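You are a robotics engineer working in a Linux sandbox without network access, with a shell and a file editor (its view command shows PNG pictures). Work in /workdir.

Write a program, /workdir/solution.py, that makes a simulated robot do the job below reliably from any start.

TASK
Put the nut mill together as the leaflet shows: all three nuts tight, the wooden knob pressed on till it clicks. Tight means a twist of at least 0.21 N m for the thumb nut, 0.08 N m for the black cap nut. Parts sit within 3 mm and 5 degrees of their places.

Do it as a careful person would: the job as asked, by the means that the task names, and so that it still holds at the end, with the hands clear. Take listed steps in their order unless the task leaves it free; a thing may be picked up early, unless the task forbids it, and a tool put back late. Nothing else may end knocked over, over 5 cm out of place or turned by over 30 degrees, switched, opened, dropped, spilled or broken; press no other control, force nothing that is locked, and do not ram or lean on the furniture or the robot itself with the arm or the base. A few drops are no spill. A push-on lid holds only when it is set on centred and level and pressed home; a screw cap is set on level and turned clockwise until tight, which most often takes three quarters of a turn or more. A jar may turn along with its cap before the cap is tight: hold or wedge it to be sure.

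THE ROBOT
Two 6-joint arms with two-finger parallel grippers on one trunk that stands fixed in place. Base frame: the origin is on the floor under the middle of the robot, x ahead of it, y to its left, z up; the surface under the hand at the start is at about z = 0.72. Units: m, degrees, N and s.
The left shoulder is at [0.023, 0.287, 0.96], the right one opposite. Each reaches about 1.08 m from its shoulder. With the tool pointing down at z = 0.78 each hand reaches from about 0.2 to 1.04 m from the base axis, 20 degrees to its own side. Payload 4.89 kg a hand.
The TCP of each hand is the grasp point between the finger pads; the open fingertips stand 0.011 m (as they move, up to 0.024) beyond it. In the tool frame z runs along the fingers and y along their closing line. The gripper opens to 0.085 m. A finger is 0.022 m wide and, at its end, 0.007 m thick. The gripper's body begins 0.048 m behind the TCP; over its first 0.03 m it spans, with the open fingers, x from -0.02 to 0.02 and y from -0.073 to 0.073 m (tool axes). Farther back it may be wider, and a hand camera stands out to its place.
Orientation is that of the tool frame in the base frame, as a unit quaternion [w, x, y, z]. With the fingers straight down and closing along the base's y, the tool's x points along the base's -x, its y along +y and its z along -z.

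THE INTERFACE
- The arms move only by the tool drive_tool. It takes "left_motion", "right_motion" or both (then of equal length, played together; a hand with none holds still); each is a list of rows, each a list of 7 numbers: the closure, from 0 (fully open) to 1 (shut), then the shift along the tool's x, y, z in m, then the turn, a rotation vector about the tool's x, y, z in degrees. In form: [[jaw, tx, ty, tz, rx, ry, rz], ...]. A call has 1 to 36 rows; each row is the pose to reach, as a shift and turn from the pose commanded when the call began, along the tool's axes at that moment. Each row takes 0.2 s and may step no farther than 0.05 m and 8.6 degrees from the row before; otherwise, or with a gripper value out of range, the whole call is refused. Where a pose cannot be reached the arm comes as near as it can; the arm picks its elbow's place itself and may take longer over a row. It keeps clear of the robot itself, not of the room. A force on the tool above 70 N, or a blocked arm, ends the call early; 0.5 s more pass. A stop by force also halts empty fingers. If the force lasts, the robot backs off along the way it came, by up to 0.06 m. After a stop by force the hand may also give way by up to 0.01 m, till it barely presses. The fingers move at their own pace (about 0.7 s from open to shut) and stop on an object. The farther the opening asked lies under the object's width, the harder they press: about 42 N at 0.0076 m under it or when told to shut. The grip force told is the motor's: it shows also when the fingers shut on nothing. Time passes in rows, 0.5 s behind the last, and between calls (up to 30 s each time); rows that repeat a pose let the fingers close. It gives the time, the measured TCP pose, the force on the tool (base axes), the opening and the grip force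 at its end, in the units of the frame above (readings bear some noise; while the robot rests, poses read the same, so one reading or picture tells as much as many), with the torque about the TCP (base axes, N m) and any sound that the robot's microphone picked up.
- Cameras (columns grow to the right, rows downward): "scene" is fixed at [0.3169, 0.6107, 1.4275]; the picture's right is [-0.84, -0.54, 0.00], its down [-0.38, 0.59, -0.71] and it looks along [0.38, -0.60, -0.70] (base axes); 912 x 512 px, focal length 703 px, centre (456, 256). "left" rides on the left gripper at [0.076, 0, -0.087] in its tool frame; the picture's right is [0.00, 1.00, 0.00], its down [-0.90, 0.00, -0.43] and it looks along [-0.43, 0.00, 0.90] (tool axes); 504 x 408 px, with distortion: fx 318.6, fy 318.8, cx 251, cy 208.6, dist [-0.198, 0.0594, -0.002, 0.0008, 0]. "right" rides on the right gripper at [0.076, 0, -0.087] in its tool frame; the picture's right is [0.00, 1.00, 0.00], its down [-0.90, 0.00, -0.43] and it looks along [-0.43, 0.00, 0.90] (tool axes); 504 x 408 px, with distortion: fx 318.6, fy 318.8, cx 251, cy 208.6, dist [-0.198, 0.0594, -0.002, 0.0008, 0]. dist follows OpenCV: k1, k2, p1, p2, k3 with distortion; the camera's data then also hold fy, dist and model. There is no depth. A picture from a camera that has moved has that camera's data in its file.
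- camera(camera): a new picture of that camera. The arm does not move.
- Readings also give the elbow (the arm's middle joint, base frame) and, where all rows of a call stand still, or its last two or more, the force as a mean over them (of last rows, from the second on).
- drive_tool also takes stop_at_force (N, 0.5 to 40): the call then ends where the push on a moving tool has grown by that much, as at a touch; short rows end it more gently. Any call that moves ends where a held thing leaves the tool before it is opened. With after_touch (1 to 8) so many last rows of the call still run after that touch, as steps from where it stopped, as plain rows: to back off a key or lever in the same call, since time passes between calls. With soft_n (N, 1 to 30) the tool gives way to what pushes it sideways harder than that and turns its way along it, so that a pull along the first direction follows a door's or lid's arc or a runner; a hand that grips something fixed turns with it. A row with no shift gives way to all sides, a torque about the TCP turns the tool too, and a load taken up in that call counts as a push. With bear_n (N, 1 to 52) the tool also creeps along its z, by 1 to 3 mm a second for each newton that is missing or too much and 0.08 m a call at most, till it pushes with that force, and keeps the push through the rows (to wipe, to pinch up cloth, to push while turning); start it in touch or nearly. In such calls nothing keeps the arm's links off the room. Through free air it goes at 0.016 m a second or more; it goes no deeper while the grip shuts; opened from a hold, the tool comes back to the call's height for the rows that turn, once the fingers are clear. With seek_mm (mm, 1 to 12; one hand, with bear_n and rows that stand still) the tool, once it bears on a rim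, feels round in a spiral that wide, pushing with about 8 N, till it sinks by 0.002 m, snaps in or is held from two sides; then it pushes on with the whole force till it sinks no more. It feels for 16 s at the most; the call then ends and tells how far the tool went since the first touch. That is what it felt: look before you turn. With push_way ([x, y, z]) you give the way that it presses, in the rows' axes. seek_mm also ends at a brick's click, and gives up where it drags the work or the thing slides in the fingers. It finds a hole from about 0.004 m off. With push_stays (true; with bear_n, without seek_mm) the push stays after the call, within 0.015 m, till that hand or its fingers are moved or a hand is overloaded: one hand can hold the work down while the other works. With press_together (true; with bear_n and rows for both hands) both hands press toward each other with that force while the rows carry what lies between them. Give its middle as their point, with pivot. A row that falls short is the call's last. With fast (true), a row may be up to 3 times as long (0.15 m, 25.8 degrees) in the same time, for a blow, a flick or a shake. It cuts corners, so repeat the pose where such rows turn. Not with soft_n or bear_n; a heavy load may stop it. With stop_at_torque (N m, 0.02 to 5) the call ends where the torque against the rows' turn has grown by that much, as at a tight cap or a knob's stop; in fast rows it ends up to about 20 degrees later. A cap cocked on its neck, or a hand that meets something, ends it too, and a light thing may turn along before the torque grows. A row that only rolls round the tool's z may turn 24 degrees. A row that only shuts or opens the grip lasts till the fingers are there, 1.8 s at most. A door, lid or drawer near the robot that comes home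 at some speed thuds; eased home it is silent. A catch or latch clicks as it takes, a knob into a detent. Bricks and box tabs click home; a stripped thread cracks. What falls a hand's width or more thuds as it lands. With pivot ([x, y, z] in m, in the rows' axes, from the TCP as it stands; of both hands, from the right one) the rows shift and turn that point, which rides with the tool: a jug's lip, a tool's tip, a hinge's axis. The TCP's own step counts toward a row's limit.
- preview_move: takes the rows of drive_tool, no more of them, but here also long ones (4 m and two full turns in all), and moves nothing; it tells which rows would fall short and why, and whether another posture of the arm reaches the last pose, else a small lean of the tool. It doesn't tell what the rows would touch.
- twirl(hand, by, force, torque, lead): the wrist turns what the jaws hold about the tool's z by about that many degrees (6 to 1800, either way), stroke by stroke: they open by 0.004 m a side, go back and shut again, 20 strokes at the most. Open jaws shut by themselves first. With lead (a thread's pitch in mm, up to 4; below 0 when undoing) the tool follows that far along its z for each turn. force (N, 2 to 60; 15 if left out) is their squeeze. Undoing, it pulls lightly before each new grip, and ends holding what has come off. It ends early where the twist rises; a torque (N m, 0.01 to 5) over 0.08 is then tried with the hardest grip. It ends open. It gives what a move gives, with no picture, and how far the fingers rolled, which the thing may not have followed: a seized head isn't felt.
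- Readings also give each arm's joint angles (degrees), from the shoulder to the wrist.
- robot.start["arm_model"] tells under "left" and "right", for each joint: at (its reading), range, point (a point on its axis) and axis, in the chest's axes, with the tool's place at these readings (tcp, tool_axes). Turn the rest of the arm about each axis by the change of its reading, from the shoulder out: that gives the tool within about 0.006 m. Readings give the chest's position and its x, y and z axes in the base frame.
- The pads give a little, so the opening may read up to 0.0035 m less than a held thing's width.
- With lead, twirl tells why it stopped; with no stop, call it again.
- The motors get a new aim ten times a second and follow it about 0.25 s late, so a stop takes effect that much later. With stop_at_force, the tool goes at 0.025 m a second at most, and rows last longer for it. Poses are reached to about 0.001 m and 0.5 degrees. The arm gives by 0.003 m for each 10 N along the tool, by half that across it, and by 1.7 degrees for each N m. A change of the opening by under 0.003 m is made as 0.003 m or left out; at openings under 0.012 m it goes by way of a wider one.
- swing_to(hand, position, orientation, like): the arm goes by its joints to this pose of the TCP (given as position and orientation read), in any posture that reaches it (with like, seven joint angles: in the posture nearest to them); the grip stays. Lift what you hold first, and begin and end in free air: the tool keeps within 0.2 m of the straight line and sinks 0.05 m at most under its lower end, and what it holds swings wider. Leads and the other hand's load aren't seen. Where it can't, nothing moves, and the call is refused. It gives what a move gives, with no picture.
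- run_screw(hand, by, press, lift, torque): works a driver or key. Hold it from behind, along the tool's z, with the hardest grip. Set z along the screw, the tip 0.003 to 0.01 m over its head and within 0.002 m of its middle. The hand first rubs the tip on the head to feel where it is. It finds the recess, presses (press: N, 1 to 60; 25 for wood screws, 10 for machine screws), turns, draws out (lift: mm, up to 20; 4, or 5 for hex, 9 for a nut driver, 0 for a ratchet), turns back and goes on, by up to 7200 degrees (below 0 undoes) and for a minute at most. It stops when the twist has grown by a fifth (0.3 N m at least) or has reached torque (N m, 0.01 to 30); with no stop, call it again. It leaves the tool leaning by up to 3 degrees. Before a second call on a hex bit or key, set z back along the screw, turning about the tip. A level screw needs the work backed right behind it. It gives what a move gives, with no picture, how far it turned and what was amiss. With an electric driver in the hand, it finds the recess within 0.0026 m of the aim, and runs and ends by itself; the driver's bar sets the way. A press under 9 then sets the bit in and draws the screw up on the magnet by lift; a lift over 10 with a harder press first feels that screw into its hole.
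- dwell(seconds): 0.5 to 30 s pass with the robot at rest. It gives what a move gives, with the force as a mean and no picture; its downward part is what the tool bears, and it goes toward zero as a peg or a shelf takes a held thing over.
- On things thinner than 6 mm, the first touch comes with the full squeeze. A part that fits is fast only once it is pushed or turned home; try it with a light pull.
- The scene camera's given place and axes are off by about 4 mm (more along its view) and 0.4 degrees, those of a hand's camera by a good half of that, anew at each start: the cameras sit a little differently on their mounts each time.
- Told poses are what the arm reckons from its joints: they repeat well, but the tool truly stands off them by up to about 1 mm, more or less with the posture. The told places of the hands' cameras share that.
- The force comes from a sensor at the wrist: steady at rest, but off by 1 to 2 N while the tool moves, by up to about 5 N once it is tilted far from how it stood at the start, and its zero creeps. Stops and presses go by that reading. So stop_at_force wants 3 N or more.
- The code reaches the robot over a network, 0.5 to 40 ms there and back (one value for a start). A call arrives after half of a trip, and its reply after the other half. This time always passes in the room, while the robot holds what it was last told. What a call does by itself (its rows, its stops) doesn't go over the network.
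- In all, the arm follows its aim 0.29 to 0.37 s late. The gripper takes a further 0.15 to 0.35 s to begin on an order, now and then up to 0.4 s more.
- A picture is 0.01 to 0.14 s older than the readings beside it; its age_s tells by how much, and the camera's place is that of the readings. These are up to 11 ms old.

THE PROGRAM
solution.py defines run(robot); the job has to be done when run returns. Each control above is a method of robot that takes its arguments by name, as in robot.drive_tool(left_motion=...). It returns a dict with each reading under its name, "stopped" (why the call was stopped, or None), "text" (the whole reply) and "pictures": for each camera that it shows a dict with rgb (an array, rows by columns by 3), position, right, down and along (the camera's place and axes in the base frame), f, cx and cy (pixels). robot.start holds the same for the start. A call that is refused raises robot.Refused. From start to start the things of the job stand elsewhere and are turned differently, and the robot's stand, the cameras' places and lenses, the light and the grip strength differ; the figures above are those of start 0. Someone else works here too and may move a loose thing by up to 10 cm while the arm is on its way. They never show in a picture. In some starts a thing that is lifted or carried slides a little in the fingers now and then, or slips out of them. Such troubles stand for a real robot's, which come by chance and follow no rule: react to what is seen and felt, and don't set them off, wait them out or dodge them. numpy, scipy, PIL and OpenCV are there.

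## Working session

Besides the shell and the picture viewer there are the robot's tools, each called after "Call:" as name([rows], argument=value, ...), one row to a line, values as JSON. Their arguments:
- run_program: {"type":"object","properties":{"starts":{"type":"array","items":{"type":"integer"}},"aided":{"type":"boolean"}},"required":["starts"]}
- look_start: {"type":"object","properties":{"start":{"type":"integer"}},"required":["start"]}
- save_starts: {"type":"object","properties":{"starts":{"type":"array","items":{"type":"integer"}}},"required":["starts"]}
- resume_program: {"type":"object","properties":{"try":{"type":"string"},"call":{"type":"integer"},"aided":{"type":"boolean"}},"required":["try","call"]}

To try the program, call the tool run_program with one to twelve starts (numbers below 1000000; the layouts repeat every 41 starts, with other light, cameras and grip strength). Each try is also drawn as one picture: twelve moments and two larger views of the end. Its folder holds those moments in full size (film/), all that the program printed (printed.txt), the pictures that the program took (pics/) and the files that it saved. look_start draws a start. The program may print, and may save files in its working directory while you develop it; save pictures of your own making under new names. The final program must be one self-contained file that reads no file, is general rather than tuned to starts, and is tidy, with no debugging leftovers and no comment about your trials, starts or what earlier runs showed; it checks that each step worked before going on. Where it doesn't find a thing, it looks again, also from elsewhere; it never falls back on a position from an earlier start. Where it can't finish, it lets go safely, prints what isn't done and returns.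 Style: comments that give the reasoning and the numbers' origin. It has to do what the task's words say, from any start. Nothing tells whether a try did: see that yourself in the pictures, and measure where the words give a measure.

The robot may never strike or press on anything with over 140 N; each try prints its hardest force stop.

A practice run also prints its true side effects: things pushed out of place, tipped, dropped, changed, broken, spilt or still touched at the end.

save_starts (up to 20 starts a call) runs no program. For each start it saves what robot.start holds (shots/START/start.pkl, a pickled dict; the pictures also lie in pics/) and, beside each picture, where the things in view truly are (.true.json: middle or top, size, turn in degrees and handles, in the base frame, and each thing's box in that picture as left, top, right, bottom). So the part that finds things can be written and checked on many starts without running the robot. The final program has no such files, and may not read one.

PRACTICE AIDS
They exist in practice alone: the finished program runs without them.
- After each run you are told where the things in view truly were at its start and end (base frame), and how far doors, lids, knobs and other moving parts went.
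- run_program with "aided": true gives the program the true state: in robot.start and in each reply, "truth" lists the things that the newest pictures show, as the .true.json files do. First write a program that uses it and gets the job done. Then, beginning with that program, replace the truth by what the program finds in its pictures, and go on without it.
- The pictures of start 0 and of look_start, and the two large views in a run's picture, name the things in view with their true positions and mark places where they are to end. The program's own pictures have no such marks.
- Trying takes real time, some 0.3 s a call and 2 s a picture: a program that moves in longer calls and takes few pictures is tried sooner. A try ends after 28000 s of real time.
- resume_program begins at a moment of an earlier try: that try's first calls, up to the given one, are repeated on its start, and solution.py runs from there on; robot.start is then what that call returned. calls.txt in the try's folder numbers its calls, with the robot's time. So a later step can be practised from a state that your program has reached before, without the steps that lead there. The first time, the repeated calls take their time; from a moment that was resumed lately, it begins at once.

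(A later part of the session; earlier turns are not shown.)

```bash
cd /workdir; cat > tr.py <<'E'
import json,glob,pickle
def truth(s):
    out={}
    for c in ['scene','left','right']:
        d=json.load(open(f'shots/{s}/pics/000_{c}.true.json'))
        k=0
        for t in d['things']:
            n=t['name']
            key=(n,tuple(t['centre']))
            out[key]=t
    return list(out.values())
E
python3 -c "
from tr import *
import collections
D=collections.defaultdict(list)
for s in range(43):
    for t in truth(s): D[t['name']].append((s,t))
for n,l in D.items():
    if 'yaw' not in l[0][1]: print(n,len(l)); continue
    print('==',n,set(tuple(t['size']) for s,t in l))
    print(' | '.join('%d: %.3f %.3f %.3f y%d t%d'%(s,*t['centre'],t['yaw'],t['tilt']) for s,t in l))
"
```

```text
== mill body {(0.19, 0.15, 0.17)}
0: 0.709 -0.085 0.805 y-91 t0 | 1: 0.747 -0.035 0.805 y-90 t0 | 2: 0.839 -0.030 0.805 y-94 t0 | 3: 0.875 -0.133 0.805 y-90 t0 | 4: 0.767 -0.140 0.805 y-92 t0 | 5: 0.698 -0.132 0.805 y-91 t0 | 6: 0.787 -0.139 0.805 y10 t0 | 7: 0.749 -0.098 0.805 y-5 t0 | 8: 0.756 -0.023 0.805 y-89 t0 | 9: 0.681 -0.122 0.805 y-90 t0 | 10: 0.746 -0.130 0.805 y-94 t0 | 11: 0.711 0.013 0.805 y0 t0 | 12: 0.854 -0.036 0.805 y-85 t0 | 13: 0.790 -0.126 0.805 y-90 t0 | 14: 0.680 -0.127 0.805 y-85 t0 | 15: 0.794 -0.129 0.805 y-91 t0 | 16: 0.702 -0.022 0.805 y-89 t0 | 17: 0.709 -0.042 0.805 y-88 t0 | 18: 0.836 -0.070 0.805 y11 t0 | 19: 0.727 -0.088 0.805 y-89 t0 | 20: 0.636 -0.087 0.805 y-92 t0 | 21: 0.782 -0.134 0.805 y5 t0 | 22: 0.882 -0.075 0.805 y-2 t0 | 23: 0.879 -0.125 0.805 y-92 t0 | 24: 0.812 -0.084 0.805 y-91 t0 | 25: 0.744 -0.142 0.805 y-90 t0 | 26: 0.794 -0.126 0.805 y-94 t0 | 27: 0.725 -0.183 0.805 y-90 t0 | 28: 0.792 -0.080 0.805 y-89 t0 | 29: 0.733 -0.075 0.806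 y160 t1 | 30: 0.777 -0.075 0.805 y-92 t0 | 31: 0.755 -0.003 0.805 y14 t0 | 32: 0.736 -0.141 0.805 y-89 t0 | 33: 0.740 -0.040 0.805 y-89 t0 | 34: 0.662 -0.049 0.805 y-92 t0 | 35: 0.825 -0.033 0.805 y-90 t0 | 36: 0.708 -0.095 0.805 y-92 t0 | 37: 0.667 -0.127 0.805 y6 t0 | 38: 0.825 -0.136 0.805 y3 t0 | 39: 0.734 -0.076 0.805 y-165 t0 | 40: 0.773 -0.028 0.805 y-175 t0 | 41: 0.709 -0.085 0.805 y-91 t0 | 42: 0.747 -0.035 0.805 y-90 t0
== catch drawer {(0.104, 0.14, 0.046)}
0: 0.783 0.097 0.751 y95 t0 | 1: 0.722 0.186 0.751 y-85 t0 | 2: 0.738 0.179 0.751 y-93 t0 | 3: 0.875 0.034 0.751 y93 t0 | 4: 0.694 0.074 0.751 y-96 t0 | 5: 0.763 0.044 0.751 y-86 t0 | 6: 0.869 0.083 0.751 y180 t0 | 7: 0.755 0.107 0.751 y-90 t0 | 8: 0.768 0.191 0.751 y-82 t0 | 9: 0.769 0.103 0.751 y-82 t0 | 10: 0.762 0.057 0.751 y103 t0 | 11: 0.830 0.223 0.751 y-31 t0 | 12: 0.938 0.165 0.751 y-61 t0 | 13: 0.777 0.068 0.751 y-82 t0 | 14: 0.705 0.057 0.751 y-90 t0 | 15: 0.838 0.110 0.751 y81 t0 | 16: 0.792 0.188 0.751 y-89 t0 | 17: 0.738 0.154 0.751 y-103 t0 | 18: 0.889 0.125 0.751 y63 t0 | 19: 0.828 0.136 0.751 y152 t0 | 20: 0.655 0.107 0.751 y-90 t0 | 21: 0.824 0.080 0.751 y54 t0 | 22: 0.837 0.101 0.751 y-94 t0 | 23: 0.852 0.059 0.751 y-90 t0 | 24: 0.901 0.131 0.751 y-178 t0 | 25: 0.841 0.052 0.751 y-179 t0 | 26: 0.812 0.077 0.751 y-89 t0 | 27: 0.773 -0.001 0.751 y3 t0 | 28: 0.728 0.126 0.751 y10 t0 | 29: 0.659 0.113 0.751 y-93 t0 | 30: 0.867 0.172 0.751 y-144 t0 | 31: 0.749 0.198 0.751 y-91 t0 | 32: 0.762 0.058 0.751 y88 t0 | 33: 0.732 0.161 0.751 y-4 t0 | 34: 0.628 0.141 0.751 y175 t0 | 35: 0.892 0.161 0.751 y102 t0 | 36: 0.842 0.136 0.751 y-21 t0 | 37: 0.786 0.104 0.751 y-88 t0 | 38: 0.793 0.040 0.751 y82 t0 | 39: 0.638 0.104 0.751 y-82 t0 | 40: 0.879 0.237 0.751 y-166 t0 | 41: 0.783 0.097 0.751 y95 t0 |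 42: 0.722 0.186 0.751 y-85 t0
== grinding ring {(0.058, 0.07, 0.024)}
0: 0.709 0.351 0.738 y104 t17 | 1: 0.622 0.381 0.740 y-170 t0 | 2: 0.695 0.395 0.737 y-173 t13 | 3: 0.785 0.156 0.740 y142 t0 | 4: 0.609 0.265 0.740 y43 t0 | 5: 0.602 0.289 0.737 y172 t13 | 6: 0.727 0.244 0.740 y-99 t0 | 7: 0.639 0.278 0.738 y164 t15 | 8: 0.667 0.384 0.740 y109 t0 | 9: 0.640 0.246 0.740 y0 t0 | 10: 0.593 0.209 0.738 y90 t17 | 11: 0.688 0.435 0.740 y114 t0 | 12: 0.846 0.390 0.740 y-62 t0 | 13: 0.904 0.076 0.740 y-178 t0 | 14: 0.615 0.288 0.739 y13 t18 | 15: 0.650 0.250 0.738 y-40 t16 | 16: 0.609 0.399 0.738 y2 t16 | 17: 0.578 0.391 0.737 y-45 t14 | 18: 0.746 0.275 0.740 y-68 t0 | 19: 0.669 0.139 0.740 y131 t0 | 20: 0.581 0.337 0.740 y162 t0 | 21: 0.683 0.239 0.740 y2 t0 | 22: 0.783 0.290 0.740 y-4 t0 | 23: 0.739 0.161 0.738 y-99 t16 | 24: 0.913 0.341 0.737 y-124 t12 | 25: 0.665 0.291 0.737 y-68 t14 | 26: 0.907 0.176 0.740 y-92 t0 | 27: 0.630 0.242 0.740 y79 t0 | 28: 0.645 0.295 0.739 y-130 t20 | 29: 0.688 0.340 0.740 y-20 t0 | 30: 0.729 0.333 0.740 y44 t0 | 31: 0.643 0.383 0.739 y-178 t18 | 32: 0.632 0.177 0.740 y95 t0 | 33: 0.686 0.332 0.740 y-3 t0 | 34: 0.542 0.352 0.737 y-139 t14 | 35: 0.707 0.137 0.740 y-49 t0 | 36: 0.671 0.322 0.740 y122 t0 | 37: 0.614 0.302 0.737 y88 t12 | 38: 0.707 0.251 0.738 y-76 t15 | 39: 0.608 0.348 0.737 y73 t13 | 40: 0.710 0.374 0.740 y23 t0 | 41: 0.709 0.351 0.738 y104 t17 | 42: 0.622 0.381 0.740 y-170 t0
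== red hopper {(0.102, 0.102, 0.052)}
0: 0.784 0.240 0.754 y176 t0 | 1: 0.792 0.338 0.754 y-42 t0 | 2: 0.892 0.375 0.752 y-118 t12 | 3: 0.955 0.199 0.754 y76 t0 | 4: 0.791 0.207 0.754 y-147 t0 | 5: 0.792 0.219 0.754 y39 t0 | 6: 0.853 0.259 0.754 y-52 t0 | 7: 0.851 0.343 0.751 y-32 t9 | 8: 0.848 0.349 0.754 y-46 t0 | 9: 0.806 0.288 0.751 y178 t10 | 10: 0.734 0.301 0.753 y-42 t13 | 11: 0.803 0.391 0.754 y-87 t0 | 12: 0.951 0.327 0.754 y-98 t0 | 13: 0.848 0.287 0.754 y-92 t0 | 14: 0.792 0.240 0.754 y172 t0 | 15: 0.771 0.287 0.754 y80 t0 | 16: 0.801 0.331 0.754 y153 t0 | 17: 0.757 0.312 0.754 y177 t0 | 18: 0.882 0.286 0.754 y62 t0 | 19: 0.843 0.344 0.752 y-133 t11 | 20: 0.741 0.246 0.754 y135 t0 | 21: 0.842 0.291 0.751 y123 t10 | 22: 0.924 0.338 0.753 y151 t13 | 23: 0.964 0.243 0.753 y-77 t14 | 24: 0.729 0.108 0.754 y146 t0 | 25: 0.836 0.228 0.754 y-44 t0 | 26: 0.921 0.300 0.751 y93 t9 | 27: 0.762 0.235 0.754 y-15 t0 | 28: 0.784 0.328 0.754 y85 t0 | 29: 0.708 0.228 0.754 y-95 t0 | 30: 0.851 0.354 0.752 y90 t12 | 31: 0.822 0.337 0.754 y19 t0 | 32: 0.771 0.272 0.754 y36 t0 | 33: 0.829 0.327 0.754 y153 t0 | 34: 0.669 0.293 0.754 y82 t0 | 35: 0.917 0.311 0.754 y-6 t0 | 36: 0.790 0.350 0.753 y-89 t13 | 37: 0.807 0.297 0.751 y-99 t9 | 38: 0.872 0.275 0.753 y-43 t13 | 39: 0.766 0.320 0.754 y57 t0 | 40: 0.843 0.395 0.754 y80 t0 | 41: 0.784 0.240 0.754 y176 t0 | 42: 0.792 0.338 0.754 y-42 t0
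== grinding shaft {(0.033, 0.032, 0.14)}
0: 0.635 0.287 0.735 y101 t91 | 1: 0.598 0.302 0.735 y29 t91 | 2: 0.878 0.242 0.737 y101 t98 | 3: 0.765 0.002 0.735 y-179 t91 | 4: 0.807 0.088 0.735 y-133 t91 | 5: 0.641 0.150 0.798 y-87 t0 | 6: 0.698 0.073 0.735 y70 t91 | 7: 0.912 0.107 0.731 y169 t96 | 8: 0.707 0.303 0.739 y96 t96 | 9: 0.602 0.089 0.734 y-84 t101 | 10: 0.649 0.130 0.739 y96 t96 | 11: 0.686 0.167 0.737 y1 t98 | 12: 0.814 0.182 0.739 y6 t96 | 13: 0.823 0.162 0.739 y102 t96 | 14: 0.817 0.143 0.735 y-70 t91 | 15: 0.704 0.167 0.798 y-86 t0 | 16: 0.661 0.200 0.745 y-163 t89 | 17: 0.559 0.145 0.735 y-97 t101 | 18: 0.688 0.194 0.735 y-33 t91 | 19: 0.650 0.281 0.738 y-39 t97 | 20: 0.556 0.216 0.739 y-2 t96 | 21: 0.678 0.060 0.739 y162 t96 | 22: 0.973 0.165 0.731 y109 t96 | 23: 0.860 0.183 0.739 y110 t96 | 24: 0.877 0.245 0.737 y92 t98 | 25: 0.704 0.139 0.739 y-100 t96 | 26: 0.808 0.200 0.739 y161 t96 | 27: 0.638 0.177 0.735 y79 t91 | 28: 0.835 0.234 0.739 y12 t96 | 29: 0.542 0.082 0.731 y-168 t96 | 30: 0.745 0.243 0.738 y-66 t97 | 31: 0.635 0.164 0.731 y-169 t96 | 32: 0.586 -0.009 0.726 y83 t90 | 33: 0.855 0.111 0.736 y73 t100 | 34: 0.762 0.089 0.736 y-28 t90 | 35: 0.733 0.267 0.739 y-1 t96 | 36: 0.704 0.196 0.739 y122 t96 | 37: 0.760 -0.007 0.735 y115 t91 | 38: 0.734 0.165 0.739 y-27 t96 | 39: 0.791 0.212 0.737 y117 t98 | 40: 0.764 0.281 0.739 y17 t96 | 41: 0.635 0.287 0.735 y101 t91 | 42: 0.598 0.302 0.735 y29 t91
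== black bridge {(0.154, 0.032, 0.008)}
0: 0.781 -0.426 0.740 y-85 t0 | 1: 0.765 -0.368 0.740 y-93 t0 | 2: 0.863 -0.362 0.740 y-91 t0 | 3: 0.945 -0.474 0.740 y-86 t0 | 4: 0.809 -0.454 0.740 y-87 t0 | 5: 0.794 -0.462 0.740 y-93 t0 | 6: 0.842 -0.469 0.740 y-80 t0 | 7: 0.827 -0.403 0.740 y-90 t0 | 8: 0.843 -0.347 0.740 y-88 t0 | 9: 0.789 -0.435 0.740 y-81 t0 | 10: 0.774 -0.451 0.740 y-89 t0 | 11: 0.827 -0.303 0.740 y-90 t0 | 12: 0.927 -0.353 0.740 y-90 t0 | 13: 0.880 -0.437 0.740 y-83 t0 | 14: 0.777 -0.453 0.740 y-90 t0 | 15: 0.844 -0.447 0.740 y-89 t0 | 16: 0.778 -0.335 0.740 y-83 t0 | 17: 0.721 -0.385 0.740 y-93 t0 | 18: 0.903 -0.381 0.740 y-84 t0 | 19: 0.803 -0.400 0.740 y-90 t0 | 20: 0.738 -0.409 0.740 y-93 t0 | 21: 0.827 -0.453 0.740 y-90 t0 | 22: 0.931 -0.445 0.740 y-100 t0 | 23: 0.927 -0.453 0.740 y-90 t0 | 24: 0.877 -0.403 0.740 y-90 t0 | 25: 0.827 -0.453 0.740 y-90 t0 | 26: 0.869 -0.471 0.740 y-95 t0 | 27: 0.797 -0.505 0.740 y-89 t0 | 28: 0.848 -0.394 0.740 y-88 t0 | 29: 0.715 -0.427 0.740 y-95 t0 | 30: 0.888 -0.410 0.740 y-79 t0 | 31: 0.849 -0.318 0.740 y-86 t0 | 32: 0.777 -0.459 0.740 y-86 t0 | 33: 0.856 -0.377 0.740 y-87 t0 | 34: 0.719 -0.397 0.740 y-87 t0 | 35: 0.886 -0.369 0.740 y-87 t0 | 36: 0.822 -0.404 0.740 y-88 t0 | 37: 0.797 -0.468 0.740 y-87 t0 | 38: 0.887 -0.440 0.740 y-84 t0 | 39: 0.777 -0.403 0.740 y-90 t0 | 40: 0.886 -0.344 0.740 y-93 t0 | 41: 0.781 -0.426 0.740 y-85 t0 | 42: 0.765 -0.368 0.740 y-93 t0
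== white bush {(0.028, 0.027, 0.018)}
0: 0.694 -0.309 0.737 y140 t0 | 1: 0.703 -0.180 0.737 y22 t0 | 2: 0.845 -0.223 0.737 y-144 t0 | 3: 0.775 -0.266 0.733 y7 t90 | 4: 0.741 -0.334 0.737 y-100 t0 | 5: 0.705 -0.339 0.737 y105 t0 | 6: 0.809 -0.566 0.737 y-124 t0 | 7: 0.647 -0.526 0.733 y157 t90 | 8: 0.837 -0.242 0.737 y84 t0 | 9: 0.679 -0.383 0.737 y36 t0 | 10: 0.828 -0.305 0.733 y96 t90 | 11: 0.729 -0.216 0.737 y172 t0 | 12: 0.883 -0.254 0.737 y87 t0 | 13: 0.826 -0.296 0.737 y31 t0 | 14: 0.742 -0.574 0.732 y-30 t57 | 15: 0.777 -0.542 0.737 y67 t0 | 16: 0.680 -0.179 0.737 y32 t4 | 17: 0.532 -0.184 0.733 y-94 t90 | 18: 0.759 -0.347 0.737 y-146 t0 | 19: 0.776 -0.251 0.737 y-77 t0 | 20: 0.680 -0.222 0.737 y-24 t0 | 21: 0.709 -0.470 0.737 y31 t0 | 22: 0.726 -0.392 0.729 y-28 t180 | 23: 0.974 -0.265 0.732 y139 t57 | 24: 0.724 -0.542 0.729 y113 t180 | 25: 0.743 -0.348 0.737 y-54 t0 | 26: 0.822 -0.466 0.737 y-27 t0 | 27: 0.737 -0.318 0.737 y-1 t0 | 28: 0.781 -0.302 0.737 y-154 t0 | 29: 0.674 -0.303 0.737 y-37 t0 | 30: 0.691 -0.307 0.737 y-125 t0 | 31: 0.766 -0.207 0.737 y102 t0 | 32: 0.703 -0.460 0.737 y-105 t0 | 33: 0.801 -0.198 0.737 y-148 t0 | 34: 0.661 -0.295 0.737 y144 t0 | 35: 0.852 -0.239 0.737 y4 t0 | 36: 0.804 -0.265 0.737 y-77 t0 | 37: 0.685 -0.369 0.737 y5 t0 | 38: 0.715 -0.374 0.737 y30 t0 | 39: 0.613 -0.404 0.737 y0 t0 | 40: 0.883 -0.162 0.737 y135 t0 | 41: 0.694 -0.309 0.737 y140 t0 | 42: 0.703 -0.180 0.737 y22 t0
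== blue collar {(0.024, 0.024, 0.012)}
0: 0.648 -0.457 0.734 y-165 t0 | 1: 0.609 -0.158 0.731 y-120 t33 | 2: 0.707 -0.428 0.734 y-18 t0 | 3: 0.888 -0.378 0.734 y5 t0 | 4: 0.651 -0.554 0.734 y-96 t0 | 5: 0.744 -0.555 0.734 y164 t0 | 6: 0.743 -0.304 0.734 y37 t0 | 7: 0.844 -0.513 0.732 y-27 t35 | 8: 0.640 -0.460 0.726 y49 t0 | 9: 0.679 -0.565 0.732 y84 t35 | 10: 0.767 -0.554 0.734 y95 t0 | 11: 0.774 -0.198 0.734 y-133 t0 | 12: 0.741 -0.415 0.730 y31 t26 | 13: 0.900 -0.546 0.731 y-21 t32 | 14: 0.653 -0.482 0.734 y-160 t0 | 15: 0.844 -0.568 0.731 y-176 t90 | 16: 0.739 -0.213 0.734 y-91 t0 | 17: 0.552 -0.446 0.734 y-120 t0 | 18: 0.743 -0.508 0.731 y17 t33 | 19: 0.725 -0.275 0.734 y-170 t0 | 20: 0.542 -0.260 0.726 y112 t0 | 21: 0.652 -0.496 0.734 y174 t0 | 22: 0.802 -0.460 0.734 y-172 t0 | 23: 0.834 -0.535 0.734 y48 t0 | 24: 0.882 -0.515 0.731 y95 t29 | 25: 0.741 -0.557 0.734 y74 t0 | 26: 0.728 -0.344 0.734 y-7 t0 | 27: 0.612 -0.452 0.731 y-149 t30 | 28: 0.740 -0.469 0.734 y167 t0 | 29: 0.533 -0.312 0.731 y-101 t90 | 30: 0.837 -0.356 0.734 y-77 t0 | 31: 0.657 -0.152 0.732 y20 t37 | 32: 0.636 -0.376 0.734 y149 t0 | 33: 0.724 -0.391 0.734 y140 t0 | 34: 0.547 -0.483 0.734 y52 t0 | 35: 0.775 -0.444 0.734 y149 t0 | 36: 0.778 -0.509 0.734 y165 t0 | 37: 0.594 -0.388 0.726 y44 t0 | 38: 0.744 -0.552 0.734 y101 t0 | 39: 0.686 -0.305 0.734 y71 t0 | 40: 0.780 -0.395 0.734 y116 t0 | 41: 0.648 -0.456 0.734 y-165 t0 | 42: 0.609 -0.158 0.731 y-120 t33
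== mill crank {(0.109, 0.028, 0.027)}
0: 0.650 -0.515 0.746 y-6 t34 | 1: 0.687 -0.388 0.749 y92 t0 | 2: 0.702 -0.273 0.741 y-167 t0 | 3: 0.860 -0.554 0.745 y-73 t23 | 4: 0.742 -0.452 0.749 y-87 t0 | 5: 0.663 -0.509 0.748 y179 t15 | 6: 0.697 -0.514 0.741 y-105 t0 | 7: 0.748 -0.513 0.741 y-111 t8 | 8: 0.680 -0.337 0.741 y-90 t0 | 9: 0.642 -0.502 0.744 y-180 t17 | 10: 0.671 -0.443 0.741 y12 t0 | 11: 0.641 -0.245 0.740 y-114 t13 | 12: 0.842 -0.351 0.741 y16 t0 | 13: 0.817 -0.476 0.749 y-72 t8 | 14: 0.623 -0.291 0.741 y-4 t0 | 15: 0.698 -0.549 0.743 y65 t11 | 16: 0.711 -0.338 0.749 y-83 t0 | 17: 0.626 -0.461 0.745 y-134 t7 | 18: 0.840 -0.444 0.748 y104 t7 | 19: 0.706 -0.360 0.746 y-82 t34 | 20: 0.602 -0.518 0.738 y-14 t17 | 21: 0.760 -0.449 0.749 y-90 t0 | 22: 0.866 -0.428 0.749 y-100 t0 | 23: 0.860 -0.449 0.749 y-90 t0 | 24: 0.691 -0.430 0.740 y118 t12 | 25: 0.760 -0.448 0.749 y-90 t0 | 26: 0.757 -0.555 0.741 y-132 t0 | 27: 0.726 -0.562 0.748 y-94 t7 | 28: 0.667 -0.516 0.737 y-52 t24 | 29: 0.649 -0.416 0.749 y-95 t0 | 30: 0.804 -0.493 0.745 y-82 t22 | 31: 0.782 -0.317 0.749 y-86 t0 | 32: 0.693 -0.566 0.741 y93 t0 | 33: 0.789 -0.376 0.749 y-87 t0 | 34: 0.633 -0.481 0.745 y86 t7 | 35: 0.727 -0.370 0.741 y-180 t0 | 36: 0.755 -0.402 0.749 y-88 t0 | 37: 0.663 -0.471 0.741 y1 t0 | 38: 0.820 -0.442 0.749 y-84 t0 | 39: 0.617 -0.505 0.742 y-125 t10 | 40: 0.702 -0.207 0.733 y-90 t0 | 41: 0.650 -0.515 0.746 y-6 t34 | 42: 0.687 -0.388 0.749 y92 t0
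== thumb nut {(0.03, 0.029, 0.015)}
0: 0.651 -0.252 0.735 y-152 t0 | 0: 0.738 -0.243 0.735 y-154 t0 | 1: 0.795 -0.215 0.735 y149 t0 | 1: 0.630 -0.314 0.735 y-77 t0 | 2: 0.726 -0.205 0.735 y-91 t0 | 2: 0.769 -0.472 0.733 y123 t42 | 3: 0.793 -0.407 0.735 y-134 t0 | 3: 0.846 -0.316 0.735 y110 t0 | 4: 0.761 -0.552 0.735 y-143 t0 | 4: 0.623 -0.423 0.732 y134 t38 | 5: 0.811 -0.330 0.735 y63 t0 | 5: 0.656 -0.566 0.733 y75 t45 | 6: 0.788 -0.465 0.735 y-133 t0 | 6: 0.662 -0.437 0.735 y5 t0 | 7: 0.731 -0.260 0.735 y33 t0 | 7: 0.666 -0.300 0.735 y-148 t0 | 8: 0.737 -0.159 0.735 y169 t0 | 8: 0.744 -0.256 0.735 y-3 t0 | 9: 0.637 -0.256 0.733 y107 t43 | 9: 0.752 -0.567 0.727 y60 t0 | 10: 0.704 -0.268 0.735 y55 t0 | 10: 0.616 -0.353 0.735 y-33 t0 | 11: 0.711 -0.372 0.735 y-77 t0 | 11: 0.710 -0.098 0.729 y3 t13 | 12: 0.751 -0.244 0.735 y75 t0 | 12: 0.793 -0.291 0.735 y-4 t0 | 13: 0.780 -0.372 0.735 y-57 t0 | 13: 0.694 -0.424 0.732 y18 t39 | 14: 0.683 -0.564 0.733 y-28 t46 | 14: 0.749 -0.263 0.735 y-89 t0 | 15: 0.753 -0.435 0.735 y-23 t0 | 15: 0.657 -0.253 0.732 y-98 t36 | 16: 0.692 -0.231 0.735 y142 t0 | 16: 0.606 -0.309 0.735 y90 t0 | 17: 0.643 -0.372 0.735 y-129 t0 | 17: 0.560 -0.269 0.735 y-35 t0 | 18: 0.804 -0.219 0.735 y100 t0 | 18: 0.857 -0.201 0.735 y-149 t0 | 19: 0.641 -0.316 0.735 y41 t0 | 19: 0.738 -0.471 0.735 y98 t0 | 20: 0.582 -0.309 0.735 y-109 t0 | 20: 0.652 -0.302 0.735 y74 t0 | 21: 0.695 -0.263 0.735 y100 t0 | 21: 0.772 -0.565 0.732 y60 t40 | 22: 0.771 -0.241 0.727 y-136 t0 | 22: 0.769 -0.511 0.735 y136 t0 | 23: 0.740 -0.504 0.729 y-42 t13 | 23: 0.739 -0.374 0.731 y172 t30 | 24: 0.690 -0.333 0.731 y93 t31 | 24: 0.702 -0.214 0.735 y101 t0 | 25: 0.834 -0.569 0.729 y-24 t13 | 25: 0.640 -0.435 0.731 y-64 t32 | 26: 0.743 -0.287 0.735 y91 t0 | 26: 0.704 -0.389 0.735 y-127 t0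 | 27: 0.674 -0.378 0.735 y114 t0 | 27: 0.734 -0.413 0.735 y-33 t0 | 28: 0.711 -0.209 0.735 y-171 t0 | 28: 0.679 -0.293 0.735 y-7 t0 | 29: 0.743 -0.296 0.735 y100 t0 | 29: 0.548 -0.240 0.732 y-9 t38 | 30: 0.887 -0.513 0.735 y-91 t0 | 30: 0.792 -0.235 0.735 y-50 t0 | 31: 0.757 -0.152 0.735 y45 t0 | 31: 0.736 -0.330 0.735 y-66 t0 | 32: 0.606 -0.425 0.735 y14 t0 | 32: 0.724 -0.298 0.735 y-150 t0 | 33: 0.709 -0.230 0.735 y-87 t0 | 33: 0.768 -0.290 0.735 y-71 t0 | 34: 0.589 -0.212 0.735 y75 t0 | 34: 0.598 -0.267 0.735 y99 t0 | 35: 0.715 -0.248 0.735 y16 t0 | 35: 0.780 -0.269 0.735 y140 t0 | 36: 0.652 -0.302 0.735 y-102 t0 | 36: 0.679 -0.449 0.735 y42 t0 | 37: 0.623 -0.298 0.735 y139 t0 | 37: 0.752 -0.552 0.735 y-148 t0 | 38: 0.690 -0.452 0.727 y24 t0 | 38: 0.828 -0.348 0.735 y-49 t0 | 39: 0.697 -0.502 0.735 y-40 t0 | 39: 0.603 -0.246 0.735 y-25 t0 | 40: 0.772 -0.161 0.735 y5 t0 | 40: 0.776 -0.262 0.735 y78 t0 | 41: 0.651 -0.251 0.735 y-152 t0 | 41: 0.738 -0.243 0.735 y-154 t0 | 42: 0.795 -0.215 0.735 y149 t0 | 42: 0.630 -0.314 0.735 y-77 t0
== black cap nut {(0.03, 0.029, 0.021)}
0: 0.618 -0.403 0.738 y-112 t0 | 1: 0.613 -0.378 0.738 y-107 t0 | 2: 0.697 -0.377 0.738 y72 t0 | 3: 0.897 -0.285 0.738 y172 t0 | 4: 0.652 -0.327 0.738 y29 t0 | 5: 0.733 -0.450 0.738 y-125 t0 | 6: 0.810 -0.352 0.738 y-103 t0 | 7: 0.660 -0.426 0.738 y-101 t0 | 8: 0.764 -0.466 0.735 y-115 t20 | 9: 0.787 -0.265 0.738 y-104 t0 | 10: 0.694 -0.346 0.738 y58 t0 | 11: 0.832 -0.180 0.738 y-48 t0 | 12: 0.752 -0.350 0.738 y37 t0 | 13: 0.703 -0.522 0.735 y72 t23 | 14: 0.589 -0.342 0.735 y-61 t21 | 15: 0.741 -0.317 0.738 y1 t0 | 16: 0.730 -0.425 0.738 y18 t0 | 17: 0.560 -0.366 0.738 y-146 t0 | 18: 0.693 -0.254 0.730 y112 t0 | 19: 0.649 -0.423 0.738 y99 t0 | 20: 0.615 -0.419 0.738 y156 t0 | 21: 0.852 -0.248 0.735 y-177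 t23 | 22: 0.820 -0.382 0.738 y80 t0 | 23: 0.813 -0.472 0.738 y124 t0 | 24: 0.854 -0.259 0.738 y-17 t0 | 25: 0.868 -0.260 0.736 y-106 t25 | 26: 0.722 -0.452 0.738 y-173 t0 | 27: 0.609 -0.355 0.736 y-82 t26 | 28: 0.713 -0.360 0.738 y-176 t0 | 29: 0.558 -0.398 0.738 y-83 t0 | 30: 0.851 -0.236 0.738 y65 t0 | 31: 0.773 -0.438 0.735 y-27 t22 | 32: 0.703 -0.388 0.738 y170 t0 | 33: 0.766 -0.467 0.738 y13 t0 | 34: 0.566 -0.384 0.738 y-57 t0 | 35: 0.705 -0.453 0.736 y13 t23 | 36: 0.677 -0.510 0.738 y-155 t0 | 37: 0.616 -0.542 0.736 y-154 t25 | 38: 0.748 -0.444 0.738 y-84 t0 | 39: 0.635 -0.348 0.738 y-139 t0 | 40: 0.719 -0.447 0.736 y157 t26 | 41: 0.618 -0.403 0.738 y-112 t0 | 42: 0.613 -0.378 0.738 y-107 t0
== wooden knob {(0.028, 0.028, 0.036)}
0: 0.832 -0.224 0.733 y-142 t82 | 1: 0.678 -0.236 0.742 y-109 t85 | 2: 0.757 -0.346 0.742 y171 t85 | 3: 0.973 -0.343 0.739 y51 t59 | 4: 0.682 -0.409 0.742 y163 t85 | 5: 0.725 -0.248 0.733 y80 t83 | 6: 0.709 -0.400 0.742 y139 t85 | 7: 0.698 -0.356 0.742 y-26 t85 | 8: 0.796 -0.157 0.741 y90 t78 | 9: 0.656 -0.313 0.742 y-10 t85 | 10: 0.720 -0.523 0.742 y-10 t85 | 11: 0.883 -0.110 0.733 y-8 t84 | 12: 0.992 -0.240 0.733 y-3 t85 | 13: 0.707 -0.280 0.742 y-13 t85 | 14: 0.802 -0.291 0.742 y-144 t85 | 15: 0.794 -0.373 0.742 y23 t85 | 16: 0.640 -0.468 0.736 y-77 t108 | 17: 0.620 -0.309 0.742 y54 t85 | 18: 0.755 -0.445 0.741 y84 t82 | 19: 0.824 -0.292 0.741 y-5 t84 | 20: 0.746 -0.298 0.742 y-171 t85 | 21: 0.768 -0.322 0.742 y-94 t85 | 22: 0.938 -0.291 0.742 y-96 t85 | 23: 0.792 -0.406 0.742 y-76 t85 | 24: 0.823 -0.503 0.741 y-74 t80 | 25: 0.794 -0.280 0.741 y-26 t82 | 26: 0.926 -0.307 0.737 y45 t111 | 27: 0.638 -0.588 0.742 y31 t85 | 28: 0.878 -0.225 0.739 y-38 t60 | 29: 0.637 -0.512 0.742 y14 t85 | 30: 0.782 -0.329 0.742 y143 t85 | 31: 0.855 -0.186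 0.741 y9 t82 | 32: 0.786 -0.282 0.742 y-42 t84 | 33: 0.703 -0.459 0.742 y-97 t85 | 34: 0.700 -0.216 0.742 y-112 t85 | 35: 0.731 -0.126 0.734 y-104 t86 | 36: 0.703 -0.254 0.742 y-166 t85 | 37: 0.754 -0.335 0.742 y54 t85 | 38: 0.824 -0.536 0.742 y125 t85 | 39: 0.838 -0.266 0.733 y-15 t82 | 40: 0.843 -0.346 0.742 y-5 t85 | 41: 0.832 -0.224 0.733 y-142 t82 | 42: 0.678 -0.236 0.742 y-109 t85
== hopper board {(0.3, 0.21, 0.023)}
0: 0.710 0.194 0.731 y-93 t0 | 1: 0.715 0.271 0.731 y-85 t0 | 2: 0.793 0.244 0.731 y-94 t0 | 4: 0.703 0.159 0.731 y-96 t0 | 5: 0.708 0.138 0.731 y-87 t0 | 6: 0.780 0.142 0.731 y-85 t0 | 7: 0.755 0.192 0.731 y-90 t0 | 9: 0.709 0.146 0.731 y-90 t0 | 10: 0.705 0.142 0.731 y-90 t0 | 11: 0.765 0.298 0.731 y-87 t0 | 12: 0.896 0.244 0.731 y-98 t0 | 13: 0.805 0.154 0.731 y-88 t0 | 14: 0.705 0.142 0.731 y-90 t0 | 15: 0.771 0.156 0.731 y-86 t0 | 16: 0.713 0.260 0.731 y-86 t0 | 17: 0.667 0.235 0.731 y-93 t0 | 19: 0.736 0.218 0.731 y-92 t0 | 20: 0.655 0.192 0.731 y-90 t0 | 21: 0.754 0.141 0.731 y-88 t0 | 24: 0.797 0.196 0.731 y-91 t0 | 25: 0.756 0.138 0.731 y-92 t0 | 26: 0.810 0.162 0.731 y-89 t0 | 27: 0.707 0.097 0.731 y-96 t0 | 28: 0.751 0.187 0.731 y-92 t0 | 29: 0.664 0.198 0.731 y-93 t0 | 31: 0.751 0.283 0.731 y-91 t0 | 32: 0.694 0.156 0.731 y-87 t0 | 33: 0.749 0.228 0.731 y-93 t0 | 34: 0.653 0.226 0.731 y-92 t0 | 35: 0.814 0.245 0.731 y-94 t0 | 36: 0.749 0.192 0.731 y-89 t0 | 37: 0.711 0.144 0.731 y-92 t0 | 38: 0.814 0.114 0.731 y-87 t0 | 39: 0.705 0.192 0.731 y-90 t0 | 40: 0.800 0.274 0.731 y-94 t0 | 41: 0.710 0.194 0.731 y-93 t0
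== mill parts board {(0.3, 0.21, 0.017)}
0: 0.705 -0.388 0.728 y-85 t0 | 1: 0.696 -0.319 0.728 y-93 t0 | 2: 0.791 -0.316 0.728 y-91 t0 | 4: 0.735 -0.412 0.728 y-87 t0 | 5: 0.724 -0.414 0.728 y-93 t0 | 6: 0.763 -0.437 0.728 y-80 t0 | 7: 0.755 -0.358 0.728 y-90 t0 | 8: 0.769 -0.304 0.728 y-88 t0 | 9: 0.711 -0.402 0.728 y-81 t0 | 10: 0.701 -0.407 0.728 y-89 t0 | 11: 0.755 -0.258 0.728 y-90 t0 | 13: 0.804 -0.400 0.728 y-83 t0 | 14: 0.705 -0.408 0.728 y-90 t0 | 15: 0.771 -0.403 0.728 y-89 t0 | 16: 0.701 -0.299 0.728 y-83 t0 | 17: 0.652 -0.336 0.728 y-93 t0 | 18: 0.827 -0.344 0.728 y-84 t0 | 19: 0.731 -0.356 0.728 y-90 t0 | 20: 0.669 -0.359 0.728 y-93 t0 | 21: 0.755 -0.408 0.728 y-90 t0 | 22: 0.869 -0.388 0.728 y-100 t0 | 23: 0.855 -0.408 0.728 y-90 t0 | 25: 0.755 -0.408 0.728 y-90 t0 | 26: 0.801 -0.421 0.728 y-95 t0 | 27: 0.724 -0.461 0.728 y-89 t0 | 28: 0.774 -0.352 0.728 y-88 t0 | 29: 0.648 -0.375 0.728 y-95 t0 | 32: 0.702 -0.419 0.728 y-86 t0 | 33: 0.781 -0.336 0.728 y-87 t0 | 34: 0.645 -0.355 0.728 y-87 t0 | 35: 0.812 -0.328 0.728 y-87 t0 | 36: 0.748 -0.361 0.728 y-88 t0 | 37: 0.723 -0.428 0.728 y-87 t0 | 38: 0.811 -0.403 0.728 y-84 t0 | 39: 0.705 -0.358 0.728 y-90 t0 | 40: 0.816 -0.295 0.728 y-93 t0 | 41: 0.705 -0.387 0.728 y-85 t0 | 42: 0.696 -0.319 0.728 y-93 t0
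small zip bag 12
== flour scoop {(0.175, 0.06, 0.033)}
1: 0.900 -0.480 0.736 y-86 t0 | 7: 0.950 -0.530 0.736 y-86 t0 | 19: 0.950 -0.530 0.736 y-86 t0 | 20: 0.850 -0.530 0.736 y-86 t0 | 42: 0.900 -0.480 0.736 y-86 t0
== clear tub {(0.171, 0.119, 0.055)}
34: 0.901 0.239 0.747 y-90 t0
kitchen scale tare button 1
```

```bash
cd /workdir; mkdir -p dev; cat > dev/base.py <<'E'
import numpy as np, cv2, time, pickle
from scipy.spatial.transform import Rotation as Rot

def quat_R(q):
    return Rot.from_quat([q[1],q[2],q[3],q[0]]).as_matrix()
def R_quat(R):
    x,y,z,w=Rot.from_matrix(R).as_quat(); return [w,x,y,z]
def unit(v):
    v=np.asarray(v,float); return v/np.linalg.norm(v)
def rot(axis,deg):
    return Rot.from_rotvec(unit(axis)*np.radians(deg)).as_matrix()
DOWN=np.diag([-1.,1,-1])
CAM_P=np.array([0.076,0,-0.087]); CAM_R=np.array([[0,1,0],[-0.9023,0,-0.431],[-0.431,0,0.9023]]).T
class Bot:
    def __init__(s,robot):
        s.r=robot; s.last=robot.start; s.jaw={'left':0.,'right':0.}; s.n=0
    def pose(s,h):
        return np.array(s.last[h+'_position']),quat_R(s.last[h+'_orientation'])
    def move(s,h,p,R,jaw=None,step=0.045,ang=8,**kw):
        if jaw is not None: s.jaw[h]=jaw
        while True:
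            p0,R0=s.pose(h)
            d=R0.T@(np.array(p)-p0); rv=np.degrees(Rot.from_matrix(R0.T@R).as_rotvec())
            n=max(1,int(np.ceil(max(np.linalg.norm(d)/step,np.linalg.norm(rv)/ang))))
            rows=[[s.jaw[h],*(d*k/n),*(rv*k/n)] for k in range(1,min(n,36)+1)]
            s.last=s.r.drive_tool(**{h+'_motion':rows},**kw)
            if n<=36 or s.last['stopped']: return s.last
    def look(s,h,target,dist,az,el,roll=0):
        # camera looks along az/el
        a=np.array([np.cos(np.radians(el))*np.cos(np.radians(az)),np.cos(np.radians(el))*np.sin(np.radians(az)),-np.sin(np.radians(el))])
        r=np.array([-np.sin(np.radians(az)),np.cos(np.radians(az)),0])
        C=np.array([r,np.cross(a,r),a]).T@rot([0,0,1],roll)
        R=C@CAM_R.T
        p=np.array(target)-a*dist-R@CAM_P
        return p,R
    def snap(s,cam,name=None):
        r=s.r.camera(camera=cam); s.last={**s.last,**r}
        return r
E
python3 -c "
import json,numpy as np
c=json.load(open('shots/1/pics/000_scene.json'))
def hit(u,v,z):
    d=np.array(c['along'])+np.array(c['right'])*(u-c['cx'])/c['f']+np.array(c['down'])*(v-c['cy'])/c['f']
    p=np.array(c['position']); return p+d*(z-p[2])/d[2]
print(hit(325,250,.725),hit(394,150,.725))
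for z in (.9,.93,.96): print(hit(217,128,z),hit(317,33,z))
import pickle
for s in range(41):
    d=pickle.load(open(f'shots/{s}/start.pkl','rb'))
    print(s,d['left_position'],d['left_orientation'],d['right_position'],d['pictures']['scene']['position'],d['pictures']['left']['f'],d['pictures']['right']['f'],d['pictures']['left']['rgb'].shape,d['pictures']['left']['dist'][:2])
"
```

```text
[1.04885719 0.13541875 0.725     ] [ 1.04850706 -0.199526    0.725     ]
[1.29992419 0.04957495 0.9       ] [ 1.3023508  -0.34546372  0.9       ]
[1.26530115 0.07916195 0.93      ] [ 1.26761355 -0.29728376  0.93      ]
[1.23067811 0.10874894 0.96      ] [ 1.2328763  -0.24910379  0.96      ]
0 [0.6483, 0.1188, 1.0051] [0.0, 0.0, 1.0, -0.001] [0.6532, -0.3816, 1.0193] [0.3169 0.6107 1.4275] 318.6 318.6 (408, 504, 3) [-0.198   0.0594]
1 [0.5241, 0.1988, 1.1052] [0.0, 0.0, 1.0, 0.0] [0.6452, -0.4035, 1.0632] [0.5643 0.6782 1.5374] 318.6 318.6 (408, 504, 3) [-0.198   0.0594]
2 [0.5199, 0.2104, 1.0746] [0.0, 0.001, 1.0, 0.002] [0.6993, -0.2976, 1.0138] [0.4782 0.584  1.5847] 318.6 318.6 (408, 504, 3) [-0.198   0.0594]
3 [0.5451, 0.1295, 1.065] [0.0, 0.0, 1.0, 0.0] [0.4988, -0.4167, 1.0483] [ 0.5554 -0.8673  1.4431] 318.6 318.6 (408, 504, 3) [-0.198   0.0594]
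4 [0.5505, 0.1062, 1.0475] [0.0, 0.0, 1.0, 0.0] [0.4705, -0.4605, 1.0255] [ 0.391  -0.6427  1.6496] 318.6 318.6 (408, 504, 3) [-0.198   0.0594]
5 [0.554, 0.0846, 1.0111] [0.0, -0.001, 1.0, 0.0] [0.604, -0.4591, 1.0809] [0.5669 0.5619 1.5809] 318.6 318.6 (408, 504, 3) [-0.198   0.0594]
6 [0.5602, 0.0202, 1.0244] [0.0, 0.0, 1.0, 0.0] [0.6017, -0.5193, 1.0472] [ 0.6107 -0.7335  1.654 ] 318.6 318.6 (408, 504, 3) [-0.198   0.0594]
7 [0.6235, 0.073, 1.0133] [0.0, 0.001, 1.0, 0.0] [0.6843, -0.425, 1.0423] [ 0.1073 -1.8627  2.152 ] 318.6 318.6 (408, 504, 3) [-0.198   0.0594]
8 [0.5405, 0.1464, 1.1026] [-0.001, 0.001, 1.0, 0.0] [0.615, -0.3143, 1.0492] [ 0.5403 -0.8428  1.3802] 318.6 318.6 (408, 504, 3) [-0.198   0.0594]
9 [0.5424, 0.1416, 1.0646] [0.0, 0.0, 1.0, 0.0] [0.6257, -0.3567, 1.0664] [ 0.2991 -1.1458  1.6057] 318.6 318.6 (408, 504, 3) [-0.198   0.0594]
10 [0.553, 0.09, 1.0664] [0.0, 0.0, 1.0, 0.0] [0.5859, -0.4388, 0.9978] [ 0.546  -0.6342  1.6862] 318.6 318.6 (408, 504, 3) [-0.198   0.0594]
11 [0.6314, 0.2, 1.0125] [-0.001, -0.001, 1.0, 0.0] [0.5454, -0.2964, 1.0892] [ 0.6762 -0.8009  1.4044] 318.6 318.6 (408, 504, 3) [-0.198   0.0594]
12 [0.5793, 0.2218, 1.0291] [0.001, 0.001, 1.0, -0.001] [0.5113, -0.2301, 1.0554] [ 0.4819 -0.3836  1.6778] 318.6 318.6 (408, 504, 3) [-0.198   0.0594]
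13 [0.5426, 0.1383, 1.073] [0.0, 0.0, 1.0, 0.0] [0.6887, -0.3875, 1.0429] [0.5165 0.5551 1.9774] 318.6 318.6 (408, 504, 3) [-0.198   0.0594]
14 [0.5578, 0.0543, 1.0773] [0.0, 0.0, 1.0, 0.0] [0.4586, -0.4527, 1.031] [ 0.604  -0.9786  1.3939] 318.6 318.6 (408, 504, 3) [-0.198   0.0594]
15 [0.5981, 0.1299, 1.0646] [-0.001, 0.001, 1.0, 0.0] [0.5918, -0.4297, 1.021] [ 0.3539 -0.804   1.9591] 318.6 318.6 (408, 504, 3) [-0.198   0.0594]
16 [0.5871, 0.161, 1.0602] [0.0, 0.0, 1.0, 0.0] [0.5872, -0.3565, 1.0484] [0.3413 0.6815 1.4473] 318.6 318.6 (408, 504, 3) [-0.198   0.0594]
17 [0.5478, 0.1179, 1.0531] [0.0, 0.0, 1.0, 0.0] [0.5166, -0.3394, 1.09] [0.1684 0.9476 1.6499] 318.6 318.6 (408, 504, 3) [-0.198   0.0594]
18 [0.5526, 0.0923, 1.0864] [0.0, 0.0, 1.0, 0.0] [0.6508, -0.4688, 1.0078] [0.6185 0.4172 1.676 ] 318.6 318.6 (408, 504, 3) [-0.198   0.0594]
19 [0.6076, 0.1062, 1.0008] [0.001, 0.001, 1.0, 0.0] [0.6401, -0.4761, 1.02] [ 0.3653 -0.409   1.686 ] 318.6 318.6 (408, 504, 3) [-0.198   0.0594]
20 [0.6096, 0.1691, 1.0077] [0.0, -0.001, 1.0, 0.0] [0.5948, -0.4173, 1.0117] [-0.006   0.7898  2.2222] 318.6 318.6 (408, 504, 3) [-0.198   0.0594]
21 [0.5967, 0.1496, 1.0767] [0.0, 0.0, 1.0, 0.0] [0.6071, -0.5299, 1.0721] [ 0.6514 -0.9122  1.4228] 318.6 318.6 (408, 504, 3) [-0.198   0.0594]
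22 [0.5277, 0.1895, 1.0947] [0.0, 0.0, 1.0, 0.0] [0.6211, -0.4285, 1.0011] [ 0.6372 -0.5951  1.6856] 318.6 318.6 (408, 504, 3) [-0.198   0.0594]
23 [0.5413, 0.1457, 1.0722] [0.0, 0.0, 1.0, 0.0] [0.6026, -0.4471, 1.05] [0.6752 0.5634 1.5914] 318.6 318.6 (408, 504, 3) [-0.198   0.0594]
24 [0.5591, 0.0337, 1.0285] [0.0, 0.001, 1.0, 0.0] [0.4308, -0.4079, 1.0647] [ 0.602  -0.7534  1.6232] 318.6 318.6 (408, 504, 3) [-0.198   0.0594]
25 [0.5544, 0.0816, 1.0642] [0.0, -0.001, 1.0, -0.001] [0.5955, -0.3757, 1.0134] [ 0.4845 -0.8373  1.9894] 318.6 318.6 (408, 504, 3) [-0.198   0.0594]
26 [0.5525, 0.0948, 1.0779] [0.0, 0.0, 1.0, 0.0] [0.5473, -0.3091, 1.07] [ 0.4501 -0.6384  1.6392] 318.6 318.6 (408, 504, 3) [-0.198   0.0594]
27 [0.557, 0.0621, 1.0993] [0.001, 0.001, 1.0, 0.0] [0.5231, -0.4226, 1.0211] [ 0.5956 -0.8988  1.4908] 318.6 318.6 (408, 504, 3) [-0.198   0.0594]
28 [0.5458, 0.1299, 1.0609] [0.0, 0.0, 1.0, 0.0] [0.5745, -0.3347, 1.0118] [ 0.5968 -0.6695  1.6701] 318.6 318.6 (408, 504, 3) [-0.198   0.0594]
29 [0.6467, 0.0551, 0.9987] [0.0, 0.0, 1.0, 0.0] [0.5574, -0.4137, 1.0976] [ 0.1123 -0.9824  1.6144] 318.6 318.6 (408, 504, 3) [-0.198   0.0594]
30 [0.5567, 0.0684, 1.0835] [0.002, 0.001, 1.0, 0.0] [0.5526, -0.3498, 1.0937] [ 0.3193 -1.0986  1.5594] 318.6 318.6 (408, 504, 3) [-0.198   0.0594]
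31 [0.6498, 0.2468, 1.0745] [0.0, 0.0, 1.0, 0.0] [0.4873, -0.2767, 1.0818] [ 0.571  -0.7511  1.489 ] 318.6 318.6 (408, 504, 3) [-0.198   0.0594]
32 [0.6491, 0.1513, 1.0452] [0.0, 0.001, 1.0, 0.0] [0.6181, -0.4192, 1.0062] [0.0221 0.6837 2.2502] 318.6 318.6 (408, 504, 3) [-0.198   0.0594]
33 [0.5454, 0.1292, 1.0307] [0.0, 0.0, 1.0, 0.0] [0.5985, -0.3209, 1.1047] [0.5446 0.4921 1.6342] 318.6 318.6 (408, 504, 3) [-0.198   0.0594]
34 [0.667, 0.2175, 1.0221] [0.0, 0.0, 1.0, 0.0] [0.5659, -0.2918, 1.0981] [ 0.4678 -0.8153  1.5215] 318.6 318.6 (408, 504, 3) [-0.198   0.0594]
35 [0.6474, 0.2374, 1.0914] [0.0, 0.001, 1.0, 0.0] [0.5755, -0.3007, 1.0548] [ 0.5486 -0.7112  1.4986] 318.6 318.6 (408, 504, 3) [-0.198   0.0594]
36 [0.6375, 0.1644, 1.0679] [0.0, 0.0, 1.0, 0.0] [0.5384, -0.2945, 1.0778] [ 0.5477 -0.8681  1.9255] 318.6 318.6 (408, 504, 3) [-0.198   0.0594]
37 [0.5489, 0.1118, 1.0921] [0.001, -0.001, 1.0, -0.001] [0.5928, -0.4334, 1.0471] [-0.1116  0.6798  2.1711] 318.6 318.6 (408, 504, 3) [-0.198   0.0594]
38 [0.5504, 0.1055, 1.0495] [0.0, 0.0, 1.0, 0.0] [0.4927, -0.402, 1.0018] [ 0.6845 -0.8602  1.4905] 318.6 318.6 (408, 504, 3) [-0.198   0.0594]
39 [0.559, 0.0499, 1.0195] [0.0, 0.0, 1.0, 0.001] [0.5484, -0.3616, 1.0476] [ 0.3862 -0.8866  1.9209] 318.6 318.6 (408, 504, 3) [-0.198   0.0594]
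40 [0.5905, 0.2606, 1.021] [0.002, 0.0, 1.0, 0.0] [0.6987, -0.3163, 1.0136] [0.6854 0.5927 1.6477] 318.6 318.6 (408, 504, 3) [-0.198   0.0594]
```

```bash
cd /workdir; cat > dev/ex1.py <<'E'
def run(robot):
    b=Bot(robot)
    print([k for k in dir(robot) if not k.startswith('_')])
    for k,(fz,y) in enumerate([(.72,.05),(.72,-.11),(.45,-.11),(.45,.05),(.2,.05),(.2,-.11)]):
        t=np.array([1.05+.145*fz,y,.725+.265*fz])
        p,R=b.look('left',t,0.16,0,46)
        if k==0: b.move('left',[0.75,0.1,1.12],DOWN); b.move('left',p+[-.1,0,.08],R)
        r=b.move('left',p,R)
        if k==0: print(r['text'], r.keys(), r['pictures'].keys())
        print(p,r['left_position'],r['stopped'])
        r=b.snap('left')
        if k==0: print(r['text'], r.keys(), r['pictures'].keys())
E
cat dev/base.py dev/ex1.py > solution.py
```

```text
(no output)
```

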